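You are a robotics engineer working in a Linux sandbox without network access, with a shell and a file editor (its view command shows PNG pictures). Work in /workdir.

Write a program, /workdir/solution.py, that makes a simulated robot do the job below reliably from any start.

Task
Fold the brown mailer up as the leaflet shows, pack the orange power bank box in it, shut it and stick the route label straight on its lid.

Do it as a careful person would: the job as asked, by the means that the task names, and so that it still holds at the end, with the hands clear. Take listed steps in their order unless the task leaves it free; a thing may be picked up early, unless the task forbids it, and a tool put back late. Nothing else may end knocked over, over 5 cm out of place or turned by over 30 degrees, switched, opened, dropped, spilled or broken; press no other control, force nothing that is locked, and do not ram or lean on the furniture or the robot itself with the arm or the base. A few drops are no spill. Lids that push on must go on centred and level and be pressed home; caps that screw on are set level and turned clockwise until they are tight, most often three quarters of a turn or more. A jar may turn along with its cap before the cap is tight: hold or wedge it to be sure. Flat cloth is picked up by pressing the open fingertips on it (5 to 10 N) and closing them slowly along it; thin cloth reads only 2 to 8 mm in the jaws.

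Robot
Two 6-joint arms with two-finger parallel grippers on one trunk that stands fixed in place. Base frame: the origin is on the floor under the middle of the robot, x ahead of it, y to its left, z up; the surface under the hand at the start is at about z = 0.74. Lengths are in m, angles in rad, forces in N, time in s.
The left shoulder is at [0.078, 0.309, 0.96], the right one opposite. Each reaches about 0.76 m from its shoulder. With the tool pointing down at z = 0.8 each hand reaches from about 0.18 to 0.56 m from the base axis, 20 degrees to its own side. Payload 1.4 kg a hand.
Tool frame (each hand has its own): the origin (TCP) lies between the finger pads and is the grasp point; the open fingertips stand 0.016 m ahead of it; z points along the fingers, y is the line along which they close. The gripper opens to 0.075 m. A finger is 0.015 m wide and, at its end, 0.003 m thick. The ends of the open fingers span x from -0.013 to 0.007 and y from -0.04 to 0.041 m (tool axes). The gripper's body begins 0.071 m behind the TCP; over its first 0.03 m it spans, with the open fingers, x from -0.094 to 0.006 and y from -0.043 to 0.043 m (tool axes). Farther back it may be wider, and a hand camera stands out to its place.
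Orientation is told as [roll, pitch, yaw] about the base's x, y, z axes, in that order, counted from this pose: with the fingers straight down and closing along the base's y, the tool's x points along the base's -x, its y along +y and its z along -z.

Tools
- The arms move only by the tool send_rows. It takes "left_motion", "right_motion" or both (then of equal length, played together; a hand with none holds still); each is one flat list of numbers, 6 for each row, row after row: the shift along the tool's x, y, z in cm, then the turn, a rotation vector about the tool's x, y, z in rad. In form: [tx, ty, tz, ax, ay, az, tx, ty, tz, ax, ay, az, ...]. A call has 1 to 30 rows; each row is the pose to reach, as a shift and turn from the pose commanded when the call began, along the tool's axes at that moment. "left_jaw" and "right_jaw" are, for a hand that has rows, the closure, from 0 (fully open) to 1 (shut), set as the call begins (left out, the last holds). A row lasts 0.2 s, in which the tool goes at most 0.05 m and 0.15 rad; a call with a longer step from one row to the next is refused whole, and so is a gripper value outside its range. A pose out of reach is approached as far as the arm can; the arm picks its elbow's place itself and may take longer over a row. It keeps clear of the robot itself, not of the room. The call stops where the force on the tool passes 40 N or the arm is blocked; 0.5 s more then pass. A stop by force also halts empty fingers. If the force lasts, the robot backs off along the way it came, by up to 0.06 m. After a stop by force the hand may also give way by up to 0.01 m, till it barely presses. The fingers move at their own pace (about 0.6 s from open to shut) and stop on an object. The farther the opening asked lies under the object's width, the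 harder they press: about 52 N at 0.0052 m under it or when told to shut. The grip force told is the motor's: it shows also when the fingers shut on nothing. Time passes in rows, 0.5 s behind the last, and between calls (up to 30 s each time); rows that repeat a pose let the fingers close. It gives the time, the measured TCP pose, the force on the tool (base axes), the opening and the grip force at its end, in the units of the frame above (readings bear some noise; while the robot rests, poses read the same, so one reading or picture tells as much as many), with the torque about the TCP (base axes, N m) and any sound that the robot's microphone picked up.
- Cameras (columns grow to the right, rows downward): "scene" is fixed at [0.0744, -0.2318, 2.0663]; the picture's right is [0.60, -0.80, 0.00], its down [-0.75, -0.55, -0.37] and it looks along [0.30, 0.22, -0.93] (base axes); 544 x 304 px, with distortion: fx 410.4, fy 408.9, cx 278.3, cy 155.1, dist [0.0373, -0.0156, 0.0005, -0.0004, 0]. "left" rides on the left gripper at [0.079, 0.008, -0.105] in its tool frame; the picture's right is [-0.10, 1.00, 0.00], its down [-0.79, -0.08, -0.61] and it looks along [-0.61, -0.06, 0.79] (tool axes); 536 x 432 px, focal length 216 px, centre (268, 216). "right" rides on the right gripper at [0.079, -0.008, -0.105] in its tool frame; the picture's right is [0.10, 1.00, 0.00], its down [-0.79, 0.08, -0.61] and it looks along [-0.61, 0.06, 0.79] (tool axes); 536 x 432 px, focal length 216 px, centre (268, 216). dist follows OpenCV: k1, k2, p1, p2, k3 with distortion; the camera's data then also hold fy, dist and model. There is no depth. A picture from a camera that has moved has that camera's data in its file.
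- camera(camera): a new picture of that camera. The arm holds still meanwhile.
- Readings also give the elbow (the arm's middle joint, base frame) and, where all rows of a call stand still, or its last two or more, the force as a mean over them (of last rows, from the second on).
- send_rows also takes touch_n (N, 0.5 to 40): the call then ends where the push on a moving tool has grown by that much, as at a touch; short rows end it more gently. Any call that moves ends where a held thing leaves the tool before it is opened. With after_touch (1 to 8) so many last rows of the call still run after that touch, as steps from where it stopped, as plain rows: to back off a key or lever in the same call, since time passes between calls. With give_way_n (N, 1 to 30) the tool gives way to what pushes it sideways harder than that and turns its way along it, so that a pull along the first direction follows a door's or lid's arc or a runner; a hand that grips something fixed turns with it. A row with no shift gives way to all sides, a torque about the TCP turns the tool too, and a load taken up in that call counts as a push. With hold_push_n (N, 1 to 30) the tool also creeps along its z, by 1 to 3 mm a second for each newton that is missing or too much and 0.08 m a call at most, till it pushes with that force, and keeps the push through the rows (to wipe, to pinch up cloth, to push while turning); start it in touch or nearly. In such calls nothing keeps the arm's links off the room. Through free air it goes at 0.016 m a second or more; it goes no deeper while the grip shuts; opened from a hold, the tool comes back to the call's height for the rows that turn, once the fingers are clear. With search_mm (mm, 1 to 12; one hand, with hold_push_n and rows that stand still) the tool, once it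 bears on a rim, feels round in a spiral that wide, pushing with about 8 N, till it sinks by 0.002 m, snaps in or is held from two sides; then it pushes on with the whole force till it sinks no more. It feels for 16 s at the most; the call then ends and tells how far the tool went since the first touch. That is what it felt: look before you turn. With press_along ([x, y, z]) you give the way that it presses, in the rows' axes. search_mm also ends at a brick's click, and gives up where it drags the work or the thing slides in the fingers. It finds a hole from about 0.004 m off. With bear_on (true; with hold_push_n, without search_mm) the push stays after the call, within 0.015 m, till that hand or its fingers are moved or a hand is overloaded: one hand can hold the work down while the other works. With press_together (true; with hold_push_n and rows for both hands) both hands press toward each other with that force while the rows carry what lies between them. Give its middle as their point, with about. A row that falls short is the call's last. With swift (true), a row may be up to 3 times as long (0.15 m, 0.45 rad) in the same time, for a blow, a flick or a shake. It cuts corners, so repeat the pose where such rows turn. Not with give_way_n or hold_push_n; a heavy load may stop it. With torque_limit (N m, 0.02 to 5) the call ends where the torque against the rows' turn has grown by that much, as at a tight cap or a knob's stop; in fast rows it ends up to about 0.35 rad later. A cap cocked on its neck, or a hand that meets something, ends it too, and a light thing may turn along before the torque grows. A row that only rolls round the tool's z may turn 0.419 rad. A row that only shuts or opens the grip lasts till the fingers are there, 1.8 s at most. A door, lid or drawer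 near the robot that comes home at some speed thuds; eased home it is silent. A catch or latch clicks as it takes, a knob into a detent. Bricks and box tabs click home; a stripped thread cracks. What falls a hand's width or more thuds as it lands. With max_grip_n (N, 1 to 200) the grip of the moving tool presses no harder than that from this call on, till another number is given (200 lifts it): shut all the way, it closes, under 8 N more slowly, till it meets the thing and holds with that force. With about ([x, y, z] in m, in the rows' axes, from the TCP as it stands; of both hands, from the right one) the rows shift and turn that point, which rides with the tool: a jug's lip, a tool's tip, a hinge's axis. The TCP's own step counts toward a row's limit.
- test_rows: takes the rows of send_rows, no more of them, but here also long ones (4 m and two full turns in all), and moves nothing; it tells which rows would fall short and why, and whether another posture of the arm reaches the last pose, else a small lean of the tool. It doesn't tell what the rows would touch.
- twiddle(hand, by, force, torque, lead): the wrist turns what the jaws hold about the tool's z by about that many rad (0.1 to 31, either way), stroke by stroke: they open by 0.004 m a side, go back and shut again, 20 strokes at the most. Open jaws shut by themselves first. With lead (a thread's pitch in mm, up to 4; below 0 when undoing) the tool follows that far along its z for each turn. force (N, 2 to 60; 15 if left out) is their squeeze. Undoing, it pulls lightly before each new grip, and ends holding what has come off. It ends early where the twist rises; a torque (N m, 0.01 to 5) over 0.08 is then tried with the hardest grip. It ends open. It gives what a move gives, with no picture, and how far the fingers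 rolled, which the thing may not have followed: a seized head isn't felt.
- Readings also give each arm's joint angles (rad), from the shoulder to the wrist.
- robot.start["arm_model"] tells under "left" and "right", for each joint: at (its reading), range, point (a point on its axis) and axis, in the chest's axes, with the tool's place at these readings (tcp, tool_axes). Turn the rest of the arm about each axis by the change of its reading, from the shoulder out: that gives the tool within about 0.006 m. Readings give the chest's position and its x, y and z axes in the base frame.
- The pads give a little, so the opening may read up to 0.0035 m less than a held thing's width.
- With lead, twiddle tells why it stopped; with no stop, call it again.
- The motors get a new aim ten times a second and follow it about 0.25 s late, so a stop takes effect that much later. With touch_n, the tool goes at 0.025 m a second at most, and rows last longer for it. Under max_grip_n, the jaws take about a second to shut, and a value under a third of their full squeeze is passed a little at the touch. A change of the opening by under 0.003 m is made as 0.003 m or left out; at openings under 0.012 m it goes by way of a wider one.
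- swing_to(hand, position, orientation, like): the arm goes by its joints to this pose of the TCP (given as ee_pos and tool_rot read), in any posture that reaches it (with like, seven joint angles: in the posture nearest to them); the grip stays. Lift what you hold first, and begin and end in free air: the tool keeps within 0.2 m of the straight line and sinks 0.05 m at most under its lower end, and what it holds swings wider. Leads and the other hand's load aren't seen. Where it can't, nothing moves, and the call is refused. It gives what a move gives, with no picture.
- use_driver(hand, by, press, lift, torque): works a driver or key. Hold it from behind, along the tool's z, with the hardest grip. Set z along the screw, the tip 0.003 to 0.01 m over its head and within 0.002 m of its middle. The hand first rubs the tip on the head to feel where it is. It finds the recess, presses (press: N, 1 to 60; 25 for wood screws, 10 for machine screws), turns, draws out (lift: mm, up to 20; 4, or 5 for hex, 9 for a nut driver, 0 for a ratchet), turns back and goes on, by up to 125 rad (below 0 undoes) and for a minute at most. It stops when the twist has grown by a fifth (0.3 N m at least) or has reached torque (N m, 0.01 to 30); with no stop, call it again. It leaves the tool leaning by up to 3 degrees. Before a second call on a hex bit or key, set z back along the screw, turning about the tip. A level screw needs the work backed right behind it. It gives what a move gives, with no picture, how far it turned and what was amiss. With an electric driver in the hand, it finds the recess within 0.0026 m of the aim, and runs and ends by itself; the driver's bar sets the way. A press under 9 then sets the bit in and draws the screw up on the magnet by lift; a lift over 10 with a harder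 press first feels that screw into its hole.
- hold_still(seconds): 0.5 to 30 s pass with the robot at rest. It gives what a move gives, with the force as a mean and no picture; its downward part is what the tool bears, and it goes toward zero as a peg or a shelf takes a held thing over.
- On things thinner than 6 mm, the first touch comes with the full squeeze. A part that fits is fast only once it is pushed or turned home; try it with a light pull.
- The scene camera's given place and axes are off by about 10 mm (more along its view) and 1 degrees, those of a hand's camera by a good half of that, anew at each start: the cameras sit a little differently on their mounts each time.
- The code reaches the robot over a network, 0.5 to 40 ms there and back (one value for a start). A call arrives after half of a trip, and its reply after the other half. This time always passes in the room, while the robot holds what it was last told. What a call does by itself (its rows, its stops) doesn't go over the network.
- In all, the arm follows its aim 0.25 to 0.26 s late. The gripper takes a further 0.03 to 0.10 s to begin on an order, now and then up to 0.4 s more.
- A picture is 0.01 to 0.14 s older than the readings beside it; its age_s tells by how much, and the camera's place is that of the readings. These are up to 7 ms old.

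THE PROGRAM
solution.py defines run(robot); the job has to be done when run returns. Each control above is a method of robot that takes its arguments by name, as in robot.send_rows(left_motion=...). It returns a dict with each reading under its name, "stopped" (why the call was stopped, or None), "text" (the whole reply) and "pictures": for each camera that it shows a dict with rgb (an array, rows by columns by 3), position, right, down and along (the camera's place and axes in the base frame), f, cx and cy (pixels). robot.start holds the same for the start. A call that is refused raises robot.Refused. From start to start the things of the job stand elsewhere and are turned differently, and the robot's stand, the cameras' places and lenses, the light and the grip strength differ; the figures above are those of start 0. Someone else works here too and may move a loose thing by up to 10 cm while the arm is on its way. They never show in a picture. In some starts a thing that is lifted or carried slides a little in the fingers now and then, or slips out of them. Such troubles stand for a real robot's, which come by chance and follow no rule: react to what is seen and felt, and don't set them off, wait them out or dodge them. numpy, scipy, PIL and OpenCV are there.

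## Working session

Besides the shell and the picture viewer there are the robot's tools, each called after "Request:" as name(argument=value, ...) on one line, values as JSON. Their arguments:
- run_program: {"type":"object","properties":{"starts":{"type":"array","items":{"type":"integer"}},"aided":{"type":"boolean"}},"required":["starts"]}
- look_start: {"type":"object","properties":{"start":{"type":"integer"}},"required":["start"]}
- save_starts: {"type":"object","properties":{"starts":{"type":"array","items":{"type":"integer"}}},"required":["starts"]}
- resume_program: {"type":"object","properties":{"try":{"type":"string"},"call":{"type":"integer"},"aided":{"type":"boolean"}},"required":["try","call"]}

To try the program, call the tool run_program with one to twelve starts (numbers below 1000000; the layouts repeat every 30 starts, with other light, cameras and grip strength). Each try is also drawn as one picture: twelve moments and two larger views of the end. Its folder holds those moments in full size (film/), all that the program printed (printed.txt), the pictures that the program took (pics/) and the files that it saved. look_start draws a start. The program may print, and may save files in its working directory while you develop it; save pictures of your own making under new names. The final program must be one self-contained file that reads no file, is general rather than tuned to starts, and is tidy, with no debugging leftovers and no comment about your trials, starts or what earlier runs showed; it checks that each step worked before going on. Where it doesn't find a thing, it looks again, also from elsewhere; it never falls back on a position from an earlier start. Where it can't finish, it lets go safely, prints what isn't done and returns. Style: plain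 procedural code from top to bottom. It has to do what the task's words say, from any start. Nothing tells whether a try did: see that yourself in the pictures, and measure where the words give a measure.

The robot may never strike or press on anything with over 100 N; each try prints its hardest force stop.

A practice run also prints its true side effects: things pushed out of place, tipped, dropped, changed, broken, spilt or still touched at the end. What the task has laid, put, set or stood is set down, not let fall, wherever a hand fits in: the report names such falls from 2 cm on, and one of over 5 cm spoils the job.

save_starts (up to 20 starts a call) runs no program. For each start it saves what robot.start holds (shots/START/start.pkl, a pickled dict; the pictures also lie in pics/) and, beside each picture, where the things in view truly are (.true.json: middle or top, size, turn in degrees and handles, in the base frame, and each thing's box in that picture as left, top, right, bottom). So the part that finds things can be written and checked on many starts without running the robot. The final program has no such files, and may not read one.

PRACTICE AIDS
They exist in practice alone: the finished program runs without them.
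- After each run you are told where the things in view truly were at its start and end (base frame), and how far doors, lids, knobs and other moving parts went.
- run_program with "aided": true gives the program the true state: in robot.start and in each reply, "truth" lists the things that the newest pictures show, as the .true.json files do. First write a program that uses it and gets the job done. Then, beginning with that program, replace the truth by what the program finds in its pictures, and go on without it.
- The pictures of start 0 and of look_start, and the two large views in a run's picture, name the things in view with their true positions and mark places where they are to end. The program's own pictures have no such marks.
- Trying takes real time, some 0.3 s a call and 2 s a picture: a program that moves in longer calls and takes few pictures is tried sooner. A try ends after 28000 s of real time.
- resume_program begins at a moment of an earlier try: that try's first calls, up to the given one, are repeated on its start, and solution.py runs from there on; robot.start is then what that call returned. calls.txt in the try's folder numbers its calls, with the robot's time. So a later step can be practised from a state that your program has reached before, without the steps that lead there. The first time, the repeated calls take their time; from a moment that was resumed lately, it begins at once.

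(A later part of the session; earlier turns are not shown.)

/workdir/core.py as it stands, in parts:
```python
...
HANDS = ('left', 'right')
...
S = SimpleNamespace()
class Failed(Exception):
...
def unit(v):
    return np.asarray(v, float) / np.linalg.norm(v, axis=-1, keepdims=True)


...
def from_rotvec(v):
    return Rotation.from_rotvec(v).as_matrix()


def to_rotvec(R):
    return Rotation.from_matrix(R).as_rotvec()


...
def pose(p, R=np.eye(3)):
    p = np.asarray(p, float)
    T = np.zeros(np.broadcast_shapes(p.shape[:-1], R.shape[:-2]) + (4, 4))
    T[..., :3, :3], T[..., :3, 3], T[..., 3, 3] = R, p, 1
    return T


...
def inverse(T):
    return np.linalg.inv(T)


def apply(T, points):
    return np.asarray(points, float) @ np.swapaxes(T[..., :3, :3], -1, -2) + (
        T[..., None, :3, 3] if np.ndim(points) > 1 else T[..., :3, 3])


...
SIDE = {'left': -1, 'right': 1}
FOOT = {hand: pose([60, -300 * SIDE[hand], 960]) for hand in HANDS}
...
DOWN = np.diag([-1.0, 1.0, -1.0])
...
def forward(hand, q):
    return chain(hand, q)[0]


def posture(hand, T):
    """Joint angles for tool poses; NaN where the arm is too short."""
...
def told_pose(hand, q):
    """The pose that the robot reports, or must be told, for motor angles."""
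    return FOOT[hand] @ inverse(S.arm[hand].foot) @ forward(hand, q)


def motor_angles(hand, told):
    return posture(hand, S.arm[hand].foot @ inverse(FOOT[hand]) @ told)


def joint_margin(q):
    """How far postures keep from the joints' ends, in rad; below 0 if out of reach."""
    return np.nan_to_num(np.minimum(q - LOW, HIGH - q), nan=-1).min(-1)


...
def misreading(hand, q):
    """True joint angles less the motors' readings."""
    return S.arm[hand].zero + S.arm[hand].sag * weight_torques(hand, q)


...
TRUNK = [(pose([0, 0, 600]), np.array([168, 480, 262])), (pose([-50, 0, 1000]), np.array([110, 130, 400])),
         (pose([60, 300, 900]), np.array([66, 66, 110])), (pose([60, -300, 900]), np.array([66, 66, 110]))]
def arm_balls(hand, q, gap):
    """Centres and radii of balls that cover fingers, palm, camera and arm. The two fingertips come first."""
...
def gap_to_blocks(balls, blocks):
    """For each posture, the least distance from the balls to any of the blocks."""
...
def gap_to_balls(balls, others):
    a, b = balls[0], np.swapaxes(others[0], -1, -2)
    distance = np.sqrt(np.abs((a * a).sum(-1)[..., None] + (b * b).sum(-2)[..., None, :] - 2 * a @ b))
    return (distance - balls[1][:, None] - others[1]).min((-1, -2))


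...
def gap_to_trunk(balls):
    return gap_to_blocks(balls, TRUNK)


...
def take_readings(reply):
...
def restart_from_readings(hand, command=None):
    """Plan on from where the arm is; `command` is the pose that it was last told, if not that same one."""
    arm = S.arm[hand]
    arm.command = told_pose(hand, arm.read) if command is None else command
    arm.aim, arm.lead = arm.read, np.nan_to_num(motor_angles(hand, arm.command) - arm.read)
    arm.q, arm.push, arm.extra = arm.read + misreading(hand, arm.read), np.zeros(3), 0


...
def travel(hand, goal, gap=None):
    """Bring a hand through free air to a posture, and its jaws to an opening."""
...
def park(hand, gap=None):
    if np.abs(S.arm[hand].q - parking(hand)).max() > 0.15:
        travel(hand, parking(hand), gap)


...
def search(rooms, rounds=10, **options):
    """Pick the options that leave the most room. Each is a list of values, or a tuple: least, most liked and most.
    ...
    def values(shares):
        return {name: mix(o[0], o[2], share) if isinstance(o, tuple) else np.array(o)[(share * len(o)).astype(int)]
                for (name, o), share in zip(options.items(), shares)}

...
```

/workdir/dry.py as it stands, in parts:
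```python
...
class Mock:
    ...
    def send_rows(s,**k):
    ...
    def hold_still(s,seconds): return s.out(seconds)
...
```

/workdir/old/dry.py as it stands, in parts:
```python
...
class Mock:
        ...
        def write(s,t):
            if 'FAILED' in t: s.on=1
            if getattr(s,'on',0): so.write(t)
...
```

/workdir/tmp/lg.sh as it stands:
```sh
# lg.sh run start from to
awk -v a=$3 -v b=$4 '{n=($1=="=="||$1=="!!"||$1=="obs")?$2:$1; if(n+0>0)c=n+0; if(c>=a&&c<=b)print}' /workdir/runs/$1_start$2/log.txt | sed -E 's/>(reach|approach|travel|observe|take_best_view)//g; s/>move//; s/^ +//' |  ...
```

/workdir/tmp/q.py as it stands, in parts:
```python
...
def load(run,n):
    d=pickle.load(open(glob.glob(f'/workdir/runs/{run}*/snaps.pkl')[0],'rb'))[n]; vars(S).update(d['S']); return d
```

```bash
cd /workdir && bash tmp/lg.sh 093 15 79 135 150 | grep -v 'back_off\|take_stock\|park'; echo; bash tmp/lg.sh 093 12 90 202 150 | grep -v 'back_off\|take_stock\|park\|settle' | cut -c1-130 | sed 's/fold_walls:25..>//'
```

```text
plan 21 side=-1 lean=4 x=470 y=546 turned=3
== 90 shove_blank at (532,50,101) t=167 cpu=23
91 fold_walls:2546>shove_blank r(-123,134,37)e(-3,5,-3)g0/39 
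obs 93 sr err(-0,-0,0) fr0/-0
94 fold_walls:2546>shove_blank r(-118,132,42)e(4,2,2)g0/39 box(2,2,-2)
obs 96 sr err(-0,0,0) fr0/-0
== 96 shove_blank at (531,53,99) t=176 cpu=25
98 fold_walls:2546>shove_blank l(-8,-113,40)e(-1,-9,0)g0/40 
obs 100 sl err(-1,-3,0) fr0/-0
101 fold_walls:2546>shove_blank l(-15,-88,45)e(2,-1,5)g0/39 box(-2,6,0)
obs 103 sl err(-1,-1,-0) fr-0/-0
== 103 pinch_front at (526,50,99) t=190 cpu=27
plan 8 along=28 side=-1 lean=-24
104 fold_walls:2546>pinch_front>land l(29,-79,34)e(1,2,-1)g74/0 
obs 106 sl err(-1,-1,-0) fr-0/-0
107 fold_walls:2546>pinch_front>land l(26,-77,11)e(-1,-0,2)g74/0 
108 fold_walls:2546>pinch_front>land>settle l(26,-75,7)e(-3,-1,-2)g74/0 
109 fold_walls:2546>pinch_front>land>settle l(26,-78,7)e(-0,-0,-2)g74/0 
110 fold_walls:2546>pinch_front>land l(24,-79,5)e(1,-2,3)g74/0 L4:22 
111 fold_walls:2546>pinch_front l(26,-81,4)e(2,0,2)g64/11 L4:18 
112 fold_walls:2546>pinch_front l(25,-76,30)e(3,-1,10)g62/0 L3:20 fr=3 stopped in row 9 (left hand): the arm was blocked (hand on something outside); 
!! 112 pinch_front went wrong: stopped in row 9 (left hand): the arm was blocked (hand on something outside); the commanded pose is now the measured o
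obs 121 sl err(-0,-0,0) fr3/3
== 122 pinch_front at (522,50,99) t=215 cpu=28
plan 10 along=28 side=1 lean=-35
123 fold_walls:2546>pinch_front>land l(19,-73,36)e(-3,-10,-1)g75/0 
obs 125 sl err(-1,-2,0) fr3/4
126 fold_walls:2546>pinch_front>land l(19,-72,10)e(-6,-9,1)g75/0 
127 fold_walls:2546>pinch_front>land>settle l(26,-79,15)e(0,-1,6)g75/0 
128 fold_walls:2546>pinch_front>land>settle l(27,-79,6)e(-1,0,-3)g75/0 
129 fold_walls:2546>pinch_front>land l(26,-80,5)e(1,-1,4)g75/0 L1:16 
130 fold_walls:2546>pinch_front l(26,-81,5)e(2,-0,3)g64/11 L4:10 
131 fold_walls:2546>pinch_front l(24,-76,31)e(3,-2,11)g62/0 L3:21 fr=7 stopped in row 9 (left hand): the arm was blocked (hand on something outside); 
!! 131 pinch_front went wrong: stopped in row 9 (left hand): the arm was blocked (hand on something outside); the commanded pose is now the measured o

== 90 pinch_front at (446,-14,81) t=165 cpu=22
plan 22 along=-28 side=-1 lean=27
91 pinch_front>land r(-22,-72,34)e(-3,8,-1)g75/0 
obs 93 sr err(-1,0,0) fr0/-0
94 pinch_front>land r(-22,-71,8)e(-5,6,-1)g75/0 
96 pinch_front>land r(-27,-79,8)e(2,1,6)g74/0 L1:14 
97 pinch_front r(-27,-81,6)e(3,0,5)g62/5 
98 pinch_front r(-24,-79,29)e(6,3,9)g61/0 L3:21  stopped in row 10 (right hand): the arm was blocked (hand on some
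!! 98 pinch_front went wrong: stopped in row 10 (right hand): the arm was blocked (hand on something outside); the commanded pose 
obs 107 sr err(-1,1,-0) fr0/-0
== 110 pinch_front at (444,-14,81) t=197 cpu=24
plan 22 along=-28 side=-1 lean=26
111 pinch_front>land r(-23,-70,35)e(-6,6,-0)g75/0 
obs 113 sr err(-0,0,0) fr0/-0
114 pinch_front>land r(-24,-70,7)e(-6,5,-2)g75/0 
117 pinch_front>land r(-27,-78,8)e(1,1,6)g74/0 L1:15 box(-0,3,-0)
118 pinch_front r(-27,-79,6)e(2,1,4)g65/12 
119 pinch_front r(-24,-76,28)e(5,3,8)g62/0 L3:20 fr=5 stopped in row 10 (right hand): the arm was blocked (hand on
!! 119 pinch_front went wrong: stopped in row 10 (right hand): the arm was blocked (hand on something outside); the commanded pose
obs 128 sr err(-0,0,-0) fr5/5
== 129 pinch_front at (443,-13,81) t=224 cpu=25
plan 23 along=-28 side=-1 lean=25
130 pinch_front>land r(-23,-73,35)e(-2,6,-3)g75/0 
obs 132 sr err(-0,-0,-0) fr5/4
133 pinch_front>land r(-30,-76,8)e(-1,-1,-1)g75/0 
136 pinch_front>land r(-29,-78,8)e(1,-0,7)g75/0 L1:15 
137 pinch_front r(-29,-79,6)e(2,-2,4)g64/12 
138 pinch_front r(-29,-71,23)e(-1,-1,2)g62/0 L3:18 fr=40
139 pinch_front>wait 
140 pinch_front r(-21,-83,88)e(7,5,12)g75/0 fr=19
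141 pinch_front r(-16,-35,85)e(-1,-1,-1)g75/0 
obs 143 sr err(-1,0,0) fr19/18
== 143 pinch_front at (441,-14,80) t=249 cpu=26
plan 23 along=-28 side=-1 lean=25
144 pinch_front>land r(-27,-77,48)e(0,2,1)g75/0 
obs 146 sr err(-1,0,0) fr19/18
147 pinch_front>land r(-29,-76,10)e(-2,0,-1)g75/0 
149 pinch_front>land r(-26,-78,8)e(1,2,5)g75/0 L1:14 
150 pinch_front r(-26,-77,6)e(-0,2,3)g62/4 box(-0,3,-1)
151 pinch_front r(-23,-78,31)e(6,4,9)g62/0 L3:20 fr=38 stopped in row 9 (right hand): the arm was blocked (hand on
!! 151 pinch_front went wrong: stopped in row 9 (right hand): the arm was blocked (hand on something outside); the commanded pose 
obs 162 slr err(-1,1,-0) fr21/22
== 166 pinch_front at (439,-14,80) t=291 cpu=28
plan 24 along=-28 side=-1 lean=24
167 pinch_front>land r(-22,-69,49)e(-6,8,-0)g75/0 
obs 169 sr err(-1,1,-0) fr21/21
170 pinch_front>land r(-24,-71,10)e(-5,6,-1)g75/0 
173 pinch_front>land r(-27,-81,8)e(3,2,5)g74/0 L1:14 
174 pinch_front r(-27,-75,6)e(-0,2,3)g64/9 
175 pinch_front r(-28,-67,23)e(-3,2,2)g62/0 L3:17 fr=52
176 pinch_front>wait 
177 pinch_front r(-23,-81,88)e(6,4,10)g75/0 fr=27
178 pinch_front r(-106,-82,110)e(1,-1,2)g75/0 
obs 180 sr err(-0,0,-0) fr27/27
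== 180 carry_by_front (410,60,0) at (439,-14,80) t=314 cpu=29
181 carry_by_front>gather>land r(-29,-76,51)e(-0,-0,-2)g75/0 
obs 183 sr err(-0,0,-0) fr27/27
184 carry_by_front>gather>land r(-31,-75,10)e(-2,-2,-0)g75/0 
187 carry_by_front>gather>land r(-29,-76,5)e(-0,-0,2)g75/0 L1:11 
188 carry_by_front>gather r(-29,-76,5)e(3,-1,2)g74/0 
189 carry_by_front>gather>set_jaws r(-30,-74,4)e(-3,-1,1)g60/0 box(-1,6,0)
190 carry_by_front>gather r(-30,-74,4)e(-2,-1,1)g61/0 
191 carry_by_front>gather>set_jaws r(-28,-76,4)e(-3,-0,1)g55/0 box(-1,3,-1)
192 carry_by_front>gather r(-28,-76,4)e(-2,-0,1)g55/0 
193 carry_by_front>gather>set_jaws r(-29,-78,5)e(-0,-0,2)g49/8 fr=29
194 carry_by_front>gather r(-28,-79,6)e(4,-1,3)g49/7 
195 carry_by_front>gather>set_jaws r(-29,-81,11)e(-6,-0,8)g38/3 fr=33 box(0,13,0)
196 carry_by_front>gather r(-28,-81,13)e(4,-1,10)g38/3 
197 carry_by_front>gather>set_jaws r(-26,-79,26)e(-1,1,23)g20/10 fr=52
198 carry_by_front>gather r(-31,-77,24)e(4,-2,19)g20/9 
199 carry_by_front>gather>grasp>set_jaws r(-30,-73,29)e(4,0,24)g15/13 fr=62 box(3,-3,1)
200 carry_by_front>gather>grasp>wait fr=73 box(1,-4,0)
!! 200 carry_by_front went wrong: the right hand got no proper grip
```

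```bash
cd /workdir && cat > exp.py <<'E'
import pickle,glob,core,harness,os
from core import *
def main(robot):
    n=int(os.getcwd().split('start')[1]); d=pickle.load(open(f'/workdir/runs/093_start{n}/snaps.pkl','rb')); d=d[min(d)]
    vars(S).update(d['S']); S.robot=robot; take_readings(robot.start)
    for h in HANDS: restart_from_readings(h); S.arm[h].lost=True
    for h in HANDS: park(h)
    pool={h:[] for h in HANDS}
    for f in glob.glob('/workdir/runs/093*/moves.pkl')+glob.glob('/workdir/runs/089*/moves.pkl'):
        for m in pickle.load(open(f,'rb')):
            q=m['aim']+m['lead']
            if joint_margin(q)>0 and gap_to_trunk(arm_balls(m['hand'],q,10))<90 and forward(m['hand'],q)[2,3]<930: pool[m['hand']].append(q)
    rnd=np.random.default_rng(n); out=[]
    for h in HANDS:
        travel(h,posture(h,pose([380,-200*SIDE[h],930],DOWN)),10)
        for i in range(220):
            T=told_pose(h,pool[h][rnd.integers(len(pool[h]))]); T=pose(T[:3,3]+rnd.normal(0,[1,60,12]),from_rotvec(rnd.normal(0,.15,3))@T[:3,:3])
            Ts=pose(np.outer(np.arange(60,-140,-1.),X))@T; q=motor_angles(h,Ts); g=np.nan_to_num(gap_to_trunk(arm_balls(h,np.nan_to_num(q),10)),nan=1e3)
            g[joint_margin(q)<0]=1e3
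            if g.min()>50: continue
            j=np.argmax(g<50); rows=np.concatenate([[pose(60*X+60*Z)@Ts[j]],pose(np.outer(-np.arange(26)*3.,X))@Ts[j]])
            b=inverse(S.arm[h].command)@rows
            try: t=robot.test_rows(**{h+'_motion':np.c_[b[:,:3,3]/10,to_rotvec(b[:,:3,:3])].ravel().tolist()})['text']
            except robot.Refused as e: t='REFUSED '+str(e)
            out.append((h,rows,t))
        if h=='left':
            travel(h,posture(h,pose([300,150,830],DOWN)),10)
            def go(rows):
                r=robot.send_rows(left_motion=np.ravel(rows).tolist()); print(rows[-1],r['left_ee_pos'],[l for l in r['text'].split('\n') if 'reach' in l])
            go([[0,0,0,0,0,0]]); go([[x,0,0,0,0,0] for x in (2,4,6,8)]); go([[0,0,0,0,0,0]]); go([[-1,0,0,0,0,0]]); go([[-3,0,0,0,0,0]])
            go([[x,y,0,0,0,0] for x,y in ((4,0),(7,0),(7,3),(7,6),(4,6),(0,6))]); go([[0,0,0,0,0,0]])
            go([[x,y,0,0,0,0] for x,y in ((4,0),(7,0),(7,-3),(7,-6))]); go([[-4,0,0,0,0,0]])
            take_readings(robot.hold_still(seconds=0.5)); restart_from_readings(h); S.arm[h].lost=True
        park(h)
    pickle.dump(out,open('oracle.pkl','wb'))
E
cat > solution.py <<'E'
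import sys; sys.path.insert(0,'/workdir')
import exp
def run(robot): exp.main(robot)
E
```

```text
(no output)
```

Request:
run_program(starts=[21,5], aided=true)

```text
start 21: the program ran to its end; ended at 37 s after 443 calls; force stops 0; side effects: none; picture: runs/094_start21/film.png
truly, at the start (base frame, m): brown mailer middle [0.292, 0.179, 0.741], turned -149.0 degrees; orange power bank box middle [0.415, 0.449, 0.755], turned 80.0 degrees; brown mailer inside top [0.294, 0.176, 0.743], turned -149.0 degrees; route label middle [0.489, -0.269, 0.815], turned -70.0 degrees; brown mailer left front ear middle [0.344, 0.303, 0.741], turned to -0.0 degrees (shut 90.0, open 0.0); brown mailer left outer wall middle [0.393, 0.24, 0.741], turned to -0.0 degrees (shut 90.0, open 0.0); brown mailer left wall top middle [0.422, 0.257, 0.741], turned to -0.0 degrees (shut 90.0, open 0.0); brown mailer left inner wall middle [0.449, 0.273, 0.741], turned to -0.0 degrees (shut 90.0, open 0.0); brown mailer front wall middle [0.251, 0.249, 0.741], turned to 0.0 degrees (shut 90.0, open 0.0); brown mailer left back ear middle [0.425, 0.166, 0.741], turned to 0.0 degrees (shut 90.0, open 0.0); brown mailer back wall middle [0.333, 0.11, 0.741], turned to -0.0 degrees (shut 90.0, open 0.0); brown mailer right front ear middle [0.159, 0.193, 0.741], turned to -0.0 degrees (shut 90.0, open 0.0); brown mailer left lid wing middle [0.459, 0.092, 0.741], turned to 0.0 degrees (shut 90.0, open 0.0); brown mailer right outer wall middle [0.191, 0.119, 0.741], turned to -0.0 degrees (shut 90.0, open 0.0); label feeder middle [0.532, -0.253, 0.777], turned -70.0 degrees; brown mailer lid middle [0.374, 0.042, 0.741], turned to -0.0 degrees (shut 90.0, open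 0.0)
truly, at the end (base frame, m): brown mailer middle [0.292, 0.179, 0.741], turned -149.0 degrees; orange power bank box middle [0.415, 0.449, 0.755], turned 80.0 degrees; brown mailer inside top [0.294, 0.176, 0.743], turned -149.0 degrees; route label middle [0.489, -0.269, 0.815], turned -70.0 degrees; brown mailer left front ear middle [0.344, 0.303, 0.741], turned to -0.0 degrees (shut 90.0, open 0.0); brown mailer front wall middle [0.251, 0.249, 0.741], turned to 0.0 degrees (shut 90.0, open 0.0); brown mailer right front ear middle [0.159, 0.193, 0.741], turned to -0.0 degrees (shut 90.0, open 0.0); brown mailer left outer wall middle [0.393, 0.24, 0.741], turned to -0.0 degrees (shut 90.0, open 0.0); brown mailer left wall top middle [0.422, 0.257, 0.741], turned to -0.0 degrees (shut 90.0, open 0.0); brown mailer left inner wall middle [0.449, 0.273, 0.741], turned to -0.0 degrees (shut 90.0, open 0.0)
truly, parts that move: brown mailer left front ear turns from 90 (shut) to 0 (open) degrees: -0 at the start, -0 to -0 on the way, -0 at the end; brown mailer left outer wall turns from 90 (shut) to 0 (open) degrees: -0 at the start, -0 to -0 on the way, -0 at the end; brown mailer left wall top turns from 90 (shut) to 0 (open) degrees: -0 at the start, -0 to -0 on the way, -0 at the end; brown mailer left inner wall turns from 90 (shut) to 0 (open) degrees: -0 at the start, -0 to -0 on the way, -0 at the end; brown mailer front wall turns from 90 (shut) to 0 (open) degrees: 0 at the start, 0 to 0 on the way, 0 at the end; brown mailer left back ear turns from 90 (shut) to 0 (open) degrees: 0 at the start, 0 to 0 on the way, 0 at the end; brown mailer back wall turns from 90 (shut) to 0 (open) degrees: -0 at the start, -0 to -0 on the way, -0 at the end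; brown mailer right front ear turns from 90 (shut) to 0 (open) degrees: -0 at the start, -0 to -0 on the way, -0 at the end
[0, 0, 0, 0, 0, 0] [0.2974, 0.1449, 0.8294] []
[8, 0, 0, 0, 0, 0] [0.2185, 0.1471, 0.829] []
[0, 0, 0, 0, 0, 0] [0.2199, 0.1457, 0.8286] []
[-1, 0, 0, 0, 0, 0] [0.221, 0.1471, 0.8285] []
[-3, 0, 0, 0, 0, 0] [0.258, 0.1408, 0.8335] []
[0, 6, 0, 0, 0, 0] [0.2628, 0.2023, 0.8319] []
[0, 0, 0, 0, 0, 0] [0.2626, 0.2028, 0.8315] []
[7, -6, 0, 0, 0, 0] [0.185, 0.1523, 0.8275] []
[-4, 0, 0, 0, 0, 0] [0.2289, 0.1413, 0.8321] []

start 5: the program ran to its end; ended at 38 s after 449 calls; force stops 0; side effects: none; picture: runs/094_start5/film.png
truly, at the start (base frame, m): brown mailer middle [0.264, -0.049, 0.741], turned -88.0 degrees; orange power bank box middle [0.305, 0.244, 0.755], turned -157.0 degrees; brown mailer inside top [0.268, -0.049, 0.743], turned -88.0 degrees; route label middle [0.375, -0.413, 0.815], turned -69.0 degrees; label feeder middle [0.417, -0.396, 0.777], turned -69.0 degrees; brown mailer right inner wall middle [0.27, -0.232, 0.741], turned to -0.0 degrees (shut 90.0, open 0.0); brown mailer right back ear middle [0.347, -0.154, 0.741], turned to 0.0 degrees (shut 90.0, open 0.0); brown mailer right wall top middle [0.269, -0.2, 0.741], turned to -0.0 degrees (shut 90.0, open 0.0); brown mailer right lid wing middle [0.428, -0.142, 0.741], turned to 0.0 degrees (shut 90.0, open 0.0); brown mailer right outer wall middle [0.268, -0.167, 0.741], turned to -0.0 degrees (shut 90.0, open 0.0); brown mailer left outer wall middle [0.26, 0.069, 0.741], turned to -0.0 degrees (shut 90.0, open 0.0); brown mailer left wall top middle [0.259, 0.102, 0.741], turned to -0.0 degrees (shut 90.0, open 0.0); brown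 mailer left front ear middle [0.181, 0.056, 0.741], turned to -0.0 degrees (shut 90.0, open 0.0); brown mailer left back ear middle [0.34, 0.061, 0.741], turned to 0.0 degrees (shut 90.0, open 0.0); brown mailer front wall middle [0.183, -0.052, 0.741], turned to 0.0 degrees (shut 90.0, open 0.0); brown mailer back wall middle [0.345, -0.047, 0.741], turned to -0.0 degrees (shut 90.0, open 0.0)
truly, at the end (base frame, m): brown mailer middle [0.264, -0.049, 0.741], turned -88.0 degrees; orange power bank box middle [0.305, 0.244, 0.755], turned -157.0 degrees; brown mailer inside top [0.268, -0.049, 0.743], turned -88.0 degrees; route label middle [0.375, -0.413, 0.815], turned -69.0 degrees; label feeder middle [0.417, -0.396, 0.777], turned -69.0 degrees; brown mailer right inner wall middle [0.27, -0.232, 0.741], turned to -0.0 degrees (shut 90.0, open 0.0); brown mailer right wall top middle [0.269, -0.2, 0.741], turned to -0.0 degrees (shut 90.0, open 0.0); brown mailer right outer wall middle [0.268, -0.167, 0.741], turned to -0.0 degrees (shut 90.0, open 0.0); brown mailer right front ear middle [0.188, -0.159, 0.741], turned to -0.0 degrees (shut 90.0, open 0.0); brown mailer left inner wall middle [0.258, 0.134, 0.741], turned to -0.0 degrees (shut 90.0, open 0.0)
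truly, parts that move: brown mailer right inner wall turns from 90 (shut) to 0 (open) degrees: -0 at the start, -0 to -0 on the way, -0 at the end; brown mailer right back ear turns from 90 (shut) to 0 (open) degrees: 0 at the start, 0 to 0 on the way, 0 at the end; brown mailer right wall top turns from 90 (shut) to 0 (open) degrees: -0 at the start, -0 to -0 on the way, -0 at the end; brown mailer right lid wing turns from 90 (shut) to 0 (open) degrees: 0 at the start, 0 to 0 on the way, 0 at the end; brown mailer right outer wall turns from 90 (shut) to 0 (open) degrees: -0 at the start, -0 to -0 on the way, -0 at the end; brown mailer left outer wall turns from 90 (shut) to 0 (open) degrees: -0 at the start, -0 to -0 on the way, -0 at the end; brown mailer left wall top turns from 90 (shut) to 0 (open) degrees: -0 at the start, -0 to -0 on the way, -0 at the end; brown mailer left front ear turns from 90 (shut) to 0 (open) degrees: -0 at the start, -0 to -0 on the way, -0 at the end
[0, 0, 0, 0, 0, 0] [0.3009, 0.1596, 0.831] []
[8, 0, 0, 0, 0, 0] [0.2253, 0.1601, 0.8388] []
[0, 0, 0, 0, 0, 0] [0.2261, 0.1591, 0.8385] []
[-1, 0, 0, 0, 0, 0] [0.2268, 0.1595, 0.8389] []
[-3, 0, 0, 0, 0, 0] [0.2593, 0.1585, 0.8392] []
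[0, 6, 0, 0, 0, 0] [0.2546, 0.2081, 0.841] []
[0, 0, 0, 0, 0, 0] [0.2547, 0.2086, 0.8407] []
[7, -6, 0, 0, 0, 0] [0.1914, 0.1598, 0.8389] []
[-4, 0, 0, 0, 0, 0] [0.2288, 0.1537, 0.8402] []
```

```bash
cd /workdir && cat > tmp/or.py <<'E'
import sys,pickle,re,collections; sys.path.insert(0,'/workdir')
from core import *
np.set_printoptions(precision=2,suppress=True,linewidth=200)
data=[]
for n in (21,5):
    d=pickle.load(open(f'runs/093_start{n}/snaps.pkl','rb')); vars(S).update(d[min(d)]['S'])
    print(n,[ (h,(S.arm[h].foot[:3,3]-FOOT[h][:3,3]).round(),(S.arm[h].zero*1e3).round()) for h in HANDS])
    O=pickle.load(open(f'runs/094_start{n}/oracle.pkl','rb'))
    if n==21: print(O[0][2][:600]); print(O[3][2][:600])
    for h,rows,t in O:
        m=re.search(r"row (\d+): the arm would meet the robot's body",t)
        if not m or int(m[1])<2: continue
        k=int(m[1])-1; q=motor_angles(h,rows[k])
        cal=arm_balls(h,q,10); full=arm_balls(h,q+misreading(h,q),10); foot=S.arm[h].foot; S.arm[h].foot=FOOT[h]; nom=arm_balls(h,q,10); S.arm[h].foot=foot
        each=np.array([[gap_to_blocks((nom[0][i:i+1],nom[1][i:i+1]),[t]) for t in TRUNK] for i in range(len(nom[1]))]); i,b=np.unravel_index(each.argmin(),each.shape)
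        data.append((n,h,k,q,gap_to_trunk(cal),gap_to_trunk(nom),gap_to_trunk(full),i,b,nom[0][i]))
G=collections.defaultdict(list)
for r in data: G[(r[7],r[8],r[0],r[1])].append(r[4:7])
for k in sorted(G): a=np.array(G[k]); print(k,len(a),'cal',np.percentile(a[:,0],[0,50,100]).round(),'nom',np.percentile(a[:,1],[0,50,100]).round(),'full',np.percentile(a[:,2],[0,50,100]).round())
pickle.dump(data,open('tmp/or.pkl','wb'))
E
python tmp/or.py
```

```text
21 [('left', array([ 8.,  4., -2.]), array([ -5.,  -1.,  -3.,  32., -28.,  45.])), ('right', array([-14.,   1.,   1.]), array([ -6.,   1.,  -6., -57.,   2.,  25.]))]
left hand would fall short: row 14, 15, 16, 17, 18, 19, 20, 21, 22, 23, 24, 25, 26, 27 (row 14: the arm would meet the robot's body; short by 0.004 m and 0.0 rad; no clear posture reaches the last pose from here; it does with the tool turned by [0.035, -0.262, 0.017] rad about the base axes)
every row is in reach
5 [('left', array([-23.,   2.,  -0.]), array([-11.,  -3.,  -6., -93., -45., -24.])), ('right', array([10.,  1., -2.]), array([-1.,  6.,  6., 33.,  0., -8.]))]
(np.int64(0), np.int64(0), 5, 'right') 2 cal [2. 5. 8.] nom [-11.  -8.  -6.] full [-4. -2. -1.]
(np.int64(1), np.int64(0), 5, 'right') 1 cal [5. 5. 5.] nom [-8. -8. -8.] full [-5. -5. -5.]
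(np.int64(1), np.int64(0), 21, 'left') 2 cal [-2.  1.  4.] nom [-8. -6. -5.] full [-11.  -7.  -3.]
(np.int64(2), np.int64(0), 5, 'right') 1 cal [-0. -0. -0.] nom [-12. -12. -12.] full [-5. -5. -5.]
(np.int64(2), np.int64(0), 21, 'right') 1 cal [-19. -19. -19.] nom [-7. -7. -7.] full [-11. -11. -11.]
(np.int64(7), np.int64(0), 5, 'right') 2 cal [1. 4. 7.] nom [-11.  -8.  -5.] full [-8. -5. -2.]
(np.int64(11), np.int64(0), 5, 'right') 3 cal [4. 5. 5.] nom [-8. -7. -5.] full [-3. -2. -1.]
(np.int64(16), np.int64(0), 5, 'right') 1 cal [-0. -0. -0.] nom [-8. -8. -8.] full [-9. -9. -9.]
(np.int64(18), np.int64(0), 5, 'right') 8 cal [-4.  3. 12.] nom [-8. -6. -1.] full [-11.  -4.   4.]
(np.int64(18), np.int64(0), 21, 'right') 4 cal [-20. -19. -17.] nom [-7. -6. -4.] full [-13. -10.  -9.]
(np.int64(20), np.int64(0), 5, 'right') 1 cal [-3. -3. -3.] nom [-12. -12. -12.] full [-8. -8. -8.]
(np.int64(23), np.int64(0), 5, 'right') 1 cal [1. 1. 1.] nom [-9. -9. -9.] full [-8. -8. -8.]
(np.int64(23), np.int64(0), 21, 'right') 1 cal [-16. -16. -16.] nom [-4. -4. -4.] full [-10. -10. -10.]
(np.int64(25), np.int64(0), 5, 'right') 1 cal [-0. -0. -0.] nom [-6. -6. -6.] full [-7. -7. -7.]
(np.int64(26), np.int64(0), 5, 'right') 1 cal [-1. -1. -1.] nom [-13. -13. -13.] full [-4. -4. -4.]
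(np.int64(26), np.int64(0), 21, 'left') 1 cal [-5. -5. -5.] nom [-14. -14. -14.] full [-10. -10. -10.]
(np.int64(26), np.int64(0), 21, 'right') 3 cal [-22. -21. -18.] nom [-11.  -9.  -8.] full [-15. -15. -13.]
(np.int64(30), np.int64(0), 5, 'left') 77 cal [-26. -19.  -8.] nom [-4.  2.  8.] full [-17.  -9.   0.]
(np.int64(30), np.int64(0), 5, 'right') 37 cal [-17.  14.  17.] nom [-25.   1.   4.] full [-22.   7.  12.]
(np.int64(30), np.int64(0), 21, 'left') 129 cal [-13.  10.  17.] nom [-22.   1.   8.] full [-20.   5.  17.]
(np.int64(30), np.int64(0), 21, 'right') 30 cal [-23. -12.  -1.] nom [-12.   0.   9.] full [-19.  -5.   3.]
(np.int64(30), np.int64(1), 5, 'right') 1 cal [1. 1. 1.] nom [-10. -10. -10.] full [-5. -5. -5.]
(np.int64(34), np.int64(0), 5, 'right') 4 cal [-12.  -6.  10.] nom [-23. -16.  -2.] full [-16.  -9.   7.]
(np.int64(39), np.int64(0), 5, 'right') 1 cal [-5. -5. -5.] nom [-15. -15. -15.] full [-9. -9. -9.]
(np.int64(39), np.int64(2), 21, 'left') 4 cal [-0.  3.  7.] nom [-6. -3.  0.] full [0. 2. 6.]
(np.int64(40), np.int64(0), 5, 'right') 1 cal [1. 1. 1.] nom [-7. -7. -7.] full [-2. -2. -2.]
```

```bash
cd /workdir && cat > exp.py <<'E'
import pickle,glob,core,harness,os
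from core import *
def main(robot):
    n=int(os.getcwd().split('start')[1]); d=pickle.load(open(f'/workdir/runs/093_start{n}/snaps.pkl','rb')); d=d[min(d)]
    vars(S).update(d['S']); S.robot=robot; take_readings(robot.start)
    for h in HANDS: restart_from_readings(h); S.arm[h].lost=True
    for h in HANDS: park(h)
    gap=10 if n==21 else 40
    for h in HANDS: travel(h,posture(h,pose([380,-260*SIDE[h],930],DOWN)),gap)
    def nb(h,q):
        c,r=arm_balls(h,q,gap); return apply(FOOT[h]@inverse(S.arm[h].foot),c),r
    pool={}
    for f in glob.glob('/workdir/runs/093*/moves.pkl')+glob.glob('/workdir/runs/089*/moves.pkl')+glob.glob('/workdir/runs/092*/moves.pkl'):
        last={}
        for m in pickle.load(open(f,'rb')):
            last[m['hand']]=m['aim']+m['lead']
            if len(last)==2 and min(map(joint_margin,last.values()))>0 and gap_to_balls(*[nb(h,last[h]) for h in HANDS])<70: pool.setdefault(m['where'].split('>')[1],[]).append(dict(last))
    print({k:len(v) for k,v in pool.items()}); pool=list(pool.values())
    rnd=np.random.default_rng(n); out=[]
    for i in range(400):
        p=pool[rnd.integers(len(pool))]; p=p[rnd.integers(len(p))]; T={}
        for h in HANDS: t=told_pose(h,p[h]); T[h]=pose(t[:3,3]+rnd.normal(0,10,3)+[40,0,20],from_rotvec(rnd.normal(0,.1,3))@t[:3,:3])
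        u=unit(Y+rnd.normal(0,.3,3)); s=np.arange(60,-80,-1.)
        Ts={h:pose(np.outer(-SIDE[h]*s,u))@T[h] for h in HANDS}; q={h:motor_angles(h,Ts[h]) for h in HANDS}
        g=np.nan_to_num(gap_to_balls(*[nb(h,np.nan_to_num(q[h])) for h in HANDS]),nan=1e3); g[np.minimum(*map(joint_margin,q.values()))<0]=1e3
        if g.min()>45: continue
        j=np.argmax(g<45); rows={h:np.concatenate([[pose(-SIDE[h]*90*Y)@Ts[h][j]],pose(np.outer(SIDE[h]*np.arange(28)*1.5,u))@Ts[h][j]]) for h in HANDS}; call={}
        for h in HANDS: b=inverse(S.arm[h].command)@rows[h]; call[h+'_motion']=np.c_[b[:,:3,3]/10,to_rotvec(b[:,:3,:3])].ravel().tolist()
        try: t=robot.test_rows(**call)['text']
        except robot.Refused as e: t='REFUSED '+str(e)
        out.append((rows,t))
    pickle.dump(out,open('oracle.pkl','wb'))
    h='left'; travel(h,posture(h,pose([240,150,830],DOWN)),10)
    def go(rows):
        r=robot.send_rows(left_motion=np.ravel(rows).tolist()); print(rows[-1],r['left_ee_pos'],[l for l in r['text'].split('\n') if 'reach' in l])
    go([[0,0,0,0,0,0]]); go([[x,0,0,0,0,0] for x in (3,6,9,12)]); go([[0,0,0,0,0,0]]); go([[-3,0,0,0,0,0]]); go([[-3,0,0,0,0,0]])
    go([[x,y,0,0,0,0] for x,y in ((4,0),(8,0),(11,0),(11,3),(11,6),(8,6),(4,6),(0,6))]); go([[0,0,0,0,0,0]])
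    go([[x,y,0,0,0,0] for x,y in ((4,0),(8,0),(11,0),(11,-3),(11,-6))]); go([[-4,0,0,0,0,0]])
E
```

```text
(no output)
```

Request:
run_program(starts=[21,5])

```text
start 21: the program ran to its end; ended at 27 s after 337 calls; force stops 0; side effects: none; picture: runs/095_start21/film.png
truly, at the start (base frame, m): brown mailer middle [0.292, 0.179, 0.741], turned -149.0 degrees; orange power bank box middle [0.415, 0.449, 0.755], turned 80.0 degrees; brown mailer inside top [0.294, 0.176, 0.743], turned -149.0 degrees; route label middle [0.489, -0.269, 0.815], turned -70.0 degrees; brown mailer left front ear middle [0.344, 0.303, 0.741], turned to -0.0 degrees (shut 90.0, open 0.0); brown mailer left outer wall middle [0.393, 0.24, 0.741], turned to -0.0 degrees (shut 90.0, open 0.0); brown mailer left wall top middle [0.422, 0.257, 0.741], turned to -0.0 degrees (shut 90.0, open 0.0); brown mailer left inner wall middle [0.449, 0.273, 0.741], turned to -0.0 degrees (shut 90.0, open 0.0); brown mailer front wall middle [0.251, 0.249, 0.741], turned to 0.0 degrees (shut 90.0, open 0.0); brown mailer left back ear middle [0.425, 0.166, 0.741], turned to 0.0 degrees (shut 90.0, open 0.0); brown mailer back wall middle [0.333, 0.11, 0.741], turned to -0.0 degrees (shut 90.0, open 0.0); brown mailer right front ear middle [0.159, 0.193, 0.741], turned to -0.0 degrees (shut 90.0, open 0.0); brown mailer left lid wing middle [0.459, 0.092, 0.741], turned to 0.0 degrees (shut 90.0, open 0.0); brown mailer right outer wall middle [0.191, 0.119, 0.741], turned to -0.0 degrees (shut 90.0, open 0.0); label feeder middle [0.532, -0.253, 0.777], turned -70.0 degrees; brown mailer lid middle [0.374, 0.042, 0.741], turned to -0.0 degrees (shut 90.0, open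 0.0)
truly, at the end (base frame, m): brown mailer middle [0.292, 0.179, 0.741], turned -149.0 degrees; orange power bank box middle [0.415, 0.449, 0.755], turned 80.0 degrees; brown mailer inside top [0.294, 0.176, 0.743], turned -149.0 degrees; route label middle [0.489, -0.269, 0.815], turned -70.0 degrees; brown mailer right outer wall middle [0.191, 0.119, 0.741], turned to -0.0 degrees (shut 90.0, open 0.0); brown mailer right wall top middle [0.162, 0.102, 0.741], turned to -0.0 degrees (shut 90.0, open 0.0); brown mailer right front ear middle [0.159, 0.193, 0.741], turned to -0.0 degrees (shut 90.0, open 0.0); brown mailer right back ear middle [0.24, 0.056, 0.741], turned to 0.0 degrees (shut 90.0, open 0.0); brown mailer front wall middle [0.251, 0.249, 0.741], turned to 0.0 degrees (shut 90.0, open 0.0); brown mailer back wall middle [0.333, 0.11, 0.741], turned to -0.0 degrees (shut 90.0, open 0.0); brown mailer right lid wing middle [0.29, -0.009, 0.741], turned to 0.0 degrees (shut 90.0, open 0.0); brown mailer lid middle [0.374, 0.042, 0.741], turned to -0.0 degrees (shut 90.0, open 0.0); label feeder middle [0.532, -0.253, 0.777], turned -70.0 degrees; brown mailer left front ear middle [0.344, 0.303, 0.741], turned to -0.0 degrees (shut 90.0, open 0.0); brown mailer left outer wall middle [0.393, 0.24, 0.741], turned to -0.0 degrees (shut 90.0, open 0.0); brown mailer left back ear middle [0.425, 0.166, 0.741], turned to 0.0 degrees (shut 90.0, open 0.0)
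truly, parts that move: brown mailer left front ear turns from 90 (shut) to 0 (open) degrees: -0 at the start, -0 to -0 on the way, -0 at the end; brown mailer left outer wall turns from 90 (shut) to 0 (open) degrees: -0 at the start, -0 to -0 on the way, -0 at the end; brown mailer left wall top turns from 90 (shut) to 0 (open) degrees: -0 at the start, -0 to -0 on the way, -0 at the end; brown mailer left inner wall turns from 90 (shut) to 0 (open) degrees: -0 at the start, -0 to -0 on the way, -0 at the end; brown mailer front wall turns from 90 (shut) to 0 (open) degrees: 0 at the start, 0 to 0 on the way, 0 at the end; brown mailer left back ear turns from 90 (shut) to 0 (open) degrees: 0 at the start, 0 to 0 on the way, 0 at the end; brown mailer back wall turns from 90 (shut) to 0 (open) degrees: -0 at the start, -0 to -0 on the way, -0 at the end; brown mailer right front ear turns from 90 (shut) to 0 (open) degrees: -0 at the start, -0 to -0 on the way, -0 at the end
{'raise_back': 36, 'fold_back': 64, 'take_stock': 2, 'fold_ear': 51, 'roll_side': 280, 'let_go': 24, 'press_side': 3, 'fold_wing': 45, 'shut_lid': 607, 'stick_label': 12, 'with_both_hands': 30}
[0, 0, 0, 0, 0, 0] [0.2388, 0.1423, 0.8301] []
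[12, 0, 0, 0, 0, 0] [0.1731, 0.1447, 0.8283] ["left hand out of reach, approached as far as the arm can: row 3 (row 3: the arm would meet the robot's body; short by 0.026 m and 0.0 rad)"]
[0, 0, 0, 0, 0, 0] [0.173, 0.1441, 0.8284] []
[-3, 0, 0, 0, 0, 0] [0.1975, 0.144, 0.8299] []
[-3, 0, 0, 0, 0, 0] [0.2303, 0.1401, 0.8317] []
[0, 6, 0, 0, 0, 0] [0.1744, 0.1439, 0.8276] ["left hand out of reach, approached as far as the arm can: row 2 (row 2: the arm would meet the robot's body; short by 0.019 m and 0.0 rad)"]
[0, 0, 0, 0, 0, 0] [0.1743, 0.1434, 0.8276] []
[11, -6, 0, 0, 0, 0] [0.1742, 0.1435, 0.8276] ["left hand out of reach, approached as far as the arm can: row 1 (row 1: the arm would meet the robot's body; short by 0.04 m and 0.0 rad)"]
[-4, 0, 0, 0, 0, 0] [0.209, 0.1414, 0.8296] []

start 5: the program ran to its end; ended at 28 s after 339 calls; force stops 0; side effects: none; picture: runs/095_start5/film.png
truly, at the start (base frame, m): brown mailer middle [0.264, -0.049, 0.741], turned -88.0 degrees; orange power bank box middle [0.305, 0.244, 0.755], turned -157.0 degrees; brown mailer inside top [0.268, -0.049, 0.743], turned -88.0 degrees; route label middle [0.375, -0.413, 0.815], turned -69.0 degrees; label feeder middle [0.417, -0.396, 0.777], turned -69.0 degrees; brown mailer right inner wall middle [0.27, -0.232, 0.741], turned to -0.0 degrees (shut 90.0, open 0.0); brown mailer right back ear middle [0.347, -0.154, 0.741], turned to 0.0 degrees (shut 90.0, open 0.0); brown mailer right wall top middle [0.269, -0.2, 0.741], turned to -0.0 degrees (shut 90.0, open 0.0); brown mailer right lid wing middle [0.428, -0.142, 0.741], turned to 0.0 degrees (shut 90.0, open 0.0); brown mailer right outer wall middle [0.268, -0.167, 0.741], turned to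 -0.0 degrees (shut 90.0, open 0.0); brown mailer left outer wall middle [0.26, 0.069, 0.741], turned to -0.0 degrees (shut 90.0, open 0.0); brown mailer left wall top middle [0.259, 0.102, 0.741], turned to -0.0 degrees (shut 90.0, open 0.0); brown mailer left front ear middle [0.181, 0.056, 0.741], turned to -0.0 degrees (shut 90.0, open 0.0); brown mailer left back ear middle [0.34, 0.061, 0.741], turned to 0.0 degrees (shut 90.0, open 0.0); brown mailer front wall middle [0.183, -0.052, 0.741], turned to 0.0 degrees (shut 90.0, open 0.0); brown mailer back wall middle [0.345, -0.047, 0.741], turned to -0.0 degrees (shut 90.0, open 0.0)
truly, at the end (base frame, m): brown mailer middle [0.264, -0.049, 0.741], turned -88.0 degrees; orange power bank box middle [0.305, 0.244, 0.755], turned -157.0 degrees; brown mailer inside top [0.268, -0.049, 0.743], turned -88.0 degrees; route label middle [0.375, -0.413, 0.815], turned -69.0 degrees; brown mailer left inner wall middle [0.258, 0.134, 0.741], turned to -0.0 degrees (shut 90.0, open 0.0); brown mailer left wall top middle [0.259, 0.102, 0.741], turned to -0.0 degrees (shut 90.0, open 0.0); brown mailer left front ear middle [0.181, 0.056, 0.741], turned to -0.0 degrees (shut 90.0, open 0.0); brown mailer left outer wall middle [0.26, 0.069, 0.741], turned to -0.0 degrees (shut 90.0, open 0.0); brown mailer left back ear middle [0.34, 0.061, 0.741], turned to 0.0 degrees (shut 90.0, open 0.0); label feeder middle [0.417, -0.396, 0.777], turned -69.0 degrees; brown mailer right back ear middle [0.347, -0.154, 0.741], turned to 0.0 degrees (shut 90.0, open 0.0); brown mailer front wall middle [0.183, -0.052, 0.741], turned to 0.0 degrees (shut 90.0, open 0.0); brown mailer right inner wall middle [0.27, -0.232, 0.741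], turned to -0.0 degrees (shut 90.0, open 0.0); brown mailer right lid wing middle [0.428, -0.142, 0.741], turned to 0.0 degrees (shut 90.0, open 0.0); brown mailer right wall top middle [0.269, -0.2, 0.741], turned to -0.0 degrees (shut 90.0, open 0.0); brown mailer right outer wall middle [0.268, -0.167, 0.741], turned to -0.0 degrees (shut 90.0, open 0.0)
truly, parts that move: brown mailer right inner wall turns from 90 (shut) to 0 (open) degrees: -0 at the start, -0 to -0 on the way, -0 at the end; brown mailer right back ear turns from 90 (shut) to 0 (open) degrees: 0 at the start, 0 to 0 on the way, 0 at the end; brown mailer right wall top turns from 90 (shut) to 0 (open) degrees: -0 at the start, -0 to -0 on the way, -0 at the end; brown mailer right lid wing turns from 90 (shut) to 0 (open) degrees: 0 at the start, 0 to 0 on the way, 0 at the end; brown mailer right outer wall turns from 90 (shut) to 0 (open) degrees: -0 at the start, -0 to -0 on the way, -0 at the end; brown mailer left outer wall turns from 90 (shut) to 0 (open) degrees: -0 at the start, -0 to -0 on the way, -0 at the end; brown mailer left wall top turns from 90 (shut) to 0 (open) degrees: -0 at the start, -0 to -0 on the way, -0 at the end; brown mailer left front ear turns from 90 (shut) to 0 (open) degrees: -0 at the start, -0 to -0 on the way, -0 at the end
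{'raise_back': 40, 'fold_back': 80, 'back_off': 2, 'take_stock': 4, 'fold_ear': 52, 'roll_side': 280, 'let_go': 24, 'press_side': 3, 'fold_wing': 51, 'shut_lid': 694, 'stick_label': 16, 'with_both_hands': 40}
[0, 0, 0, 0, 0, 0] [0.242, 0.1621, 0.8297] []
[12, 0, 0, 0, 0, 0] [0.1783, 0.1582, 0.8374] ["left hand out of reach, approached as far as the arm can: row 3 (row 3: the arm would meet the robot's body; short by 0.019 m and 0.0 rad)"]
[0, 0, 0, 0, 0, 0] [0.1782, 0.1578, 0.8373] []
[-3, 0, 0, 0, 0, 0] [0.1969, 0.1632, 0.8356] []
[-3, 0, 0, 0, 0, 0] [0.2248, 0.1635, 0.8341] []
[0, 6, 0, 0, 0, 0] [0.1758, 0.1588, 0.8339] ["left hand out of reach, approached as far as the arm can: row 2 (row 2: the arm would meet the robot's body; short by 0.018 m and 0.0 rad)"]
[0, 0, 0, 0, 0, 0] [0.1757, 0.1583, 0.8338] []
[11, -6, 0, 0, 0, 0] [0.1757, 0.1583, 0.8338] ["left hand out of reach, approached as far as the arm can: row 1 (row 1: the arm would meet the robot's body; short by 0.042 m and 0.0 rad)"]
[-4, 0, 0, 0, 0, 0] [0.2039, 0.1616, 0.8336] []
```

```bash
cd /workdir && cat > tmp/or2.py <<'E'
import sys,pickle,re,collections; sys.path.insert(0,'/workdir')
from core import *
np.set_printoptions(precision=2,suppress=True,linewidth=200)
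d=pickle.load(open(f'runs/093_start5/snaps.pkl','rb')); vars(S).update(d[min(d)]['S'])
for h in HANDS: S.arm[h].foot=FOOT[h]
names=['tip']*6+['finger']*12+['palm']*9+['w112','w145','w172','cam','arm45','arm15','motor','motor2']+['fore']*5+['wrist']
data=[]; kinds=collections.Counter()
for n,gap in ((21,10),(5,40)):
    for rows,t in pickle.load(open(f'runs/095_start{n}/oracle.pkl','rb')):
        m=re.findall(r"row (\d+): ([^;]*); short by ([\d.]+)",t); kinds[m[0][1] if m else t[:20]]+=1
        m=[x for x in m if 'other arm' in x[1]]
        if not m or min(int(x[0]) for x in m)<2: continue
        k=min(int(x[0]) for x in m)-1; q={h:motor_angles(h,rows[h][k]) for h in HANDS}; b=[arm_balls(h,q[h],gap) for h in HANDS]
        D=np.linalg.norm(b[0][0][:,None]-b[1][0],axis=-1)-b[0][1][:,None]-b[1][1]; i,j=np.unravel_index(D.argmin(),D.shape)
        data.append((D.min(),tuple(sorted((names[i],names[j]))),k,q,gap))
print(kinds); G=collections.defaultdict(list)
for r in data: G[r[1]].append(r[0])
for k in sorted(G): print(k,len(G[k]),np.percentile(G[k],[0,50,90,100]).round())
print(np.percentile([r[0] for r in data],[0,10,50,90,97,100]))
pickle.dump(data,open('tmp/or2.pkl','wb'))
E
python tmp/or2.py
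```

```text
Counter({'every row is in reac': 509, 'joint 4 at its end (1 is at the shoulder)': 54, "the arm can't take that pose from this posture": 47, 'joint 6 at its end (1 is at the shoulder)': 30, 'the arm would meet the other arm': 2, 'the arm is stretched': 1, 'joint 5 at its end (1 is at the shoulder)': 1})
('cam', 'palm') 1 [-30. -30. -30. -30.]
('tip', 'tip') 1 [nan nan nan nan]
[nan nan nan nan nan nan]
```

```bash
cd /workdir && python - <<'E'
s=open('exp.py').read()
i=s.index("    for i in range(400):")
s=s[:i]+'''    for i in range(36):
        p=pool[i%len(pool)]; p=p[rnd.integers(len(p))]; o=HANDS[(i//len(pool)+n)%2]; h=OTHER[o]
        try:
            travel(h,posture(h,pose([330,-420*SIDE[h],960],DOWN)),gap)
            travel(o,motor_angles(o,pose([10,0,75])@told_pose(o,p[o])),gap)
        except Failed as e: print(e); continue
        ob=nb(o,S.arm[o].read)
        for _ in range(14):
            t=told_pose(h,p[h]); T=pose(t[:3,3]+rnd.normal(0,12,3)+[10,0,75],from_rotvec(rnd.normal(0,.12,3))@t[:3,:3])
            u=unit(Y+rnd.normal(0,.4,3)); Ts=pose(np.outer(-SIDE[h]*np.arange(90,-120,-1.),u))@T; q=motor_angles(h,Ts)
            g=np.nan_to_num(gap_to_balls(nb(h,np.nan_to_num(q)),ob),nan=1e3); g[joint_margin(q)<0]=1e3
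            if g.min()>45: continue
            j=np.argmax(g<45); rows=np.concatenate([[pose(-SIDE[h]*90*Y)@Ts[j]],pose(np.outer(SIDE[h]*np.arange(28)*3,u))@Ts[j]]); b=inverse(S.arm[h].command)@rows
            try: t=robot.test_rows(**{h+'_motion':np.c_[b[:,:3,3]/10,to_rotvec(b[:,:3,:3])].ravel().tolist()})['text']
            except robot.Refused as e: t='REFUSED '+str(e)
            out.append((h,rows,t,S.arm[o].read,S.arm[o].aim+S.arm[o].lead))
    pickle.dump(out,open('oracle.pkl','wb'))
'''
open('exp.py','w').write(s)
s=open('tmp/or2.py').read()
s=s.replace("095_","096_").replace("for rows,t in","for h,rows,t,read,told in").replace("q={h:motor_angles(h,rows[h][k]) for h in HANDS}","q={h:motor_angles(h,rows[k]),OTHER[h]:read}")
s=s.replace("        data.append(","        if np.isfinite(D.min()): data.append(")
open('tmp/or2.py','w').write(s)
E
```

```text
(no output)
```

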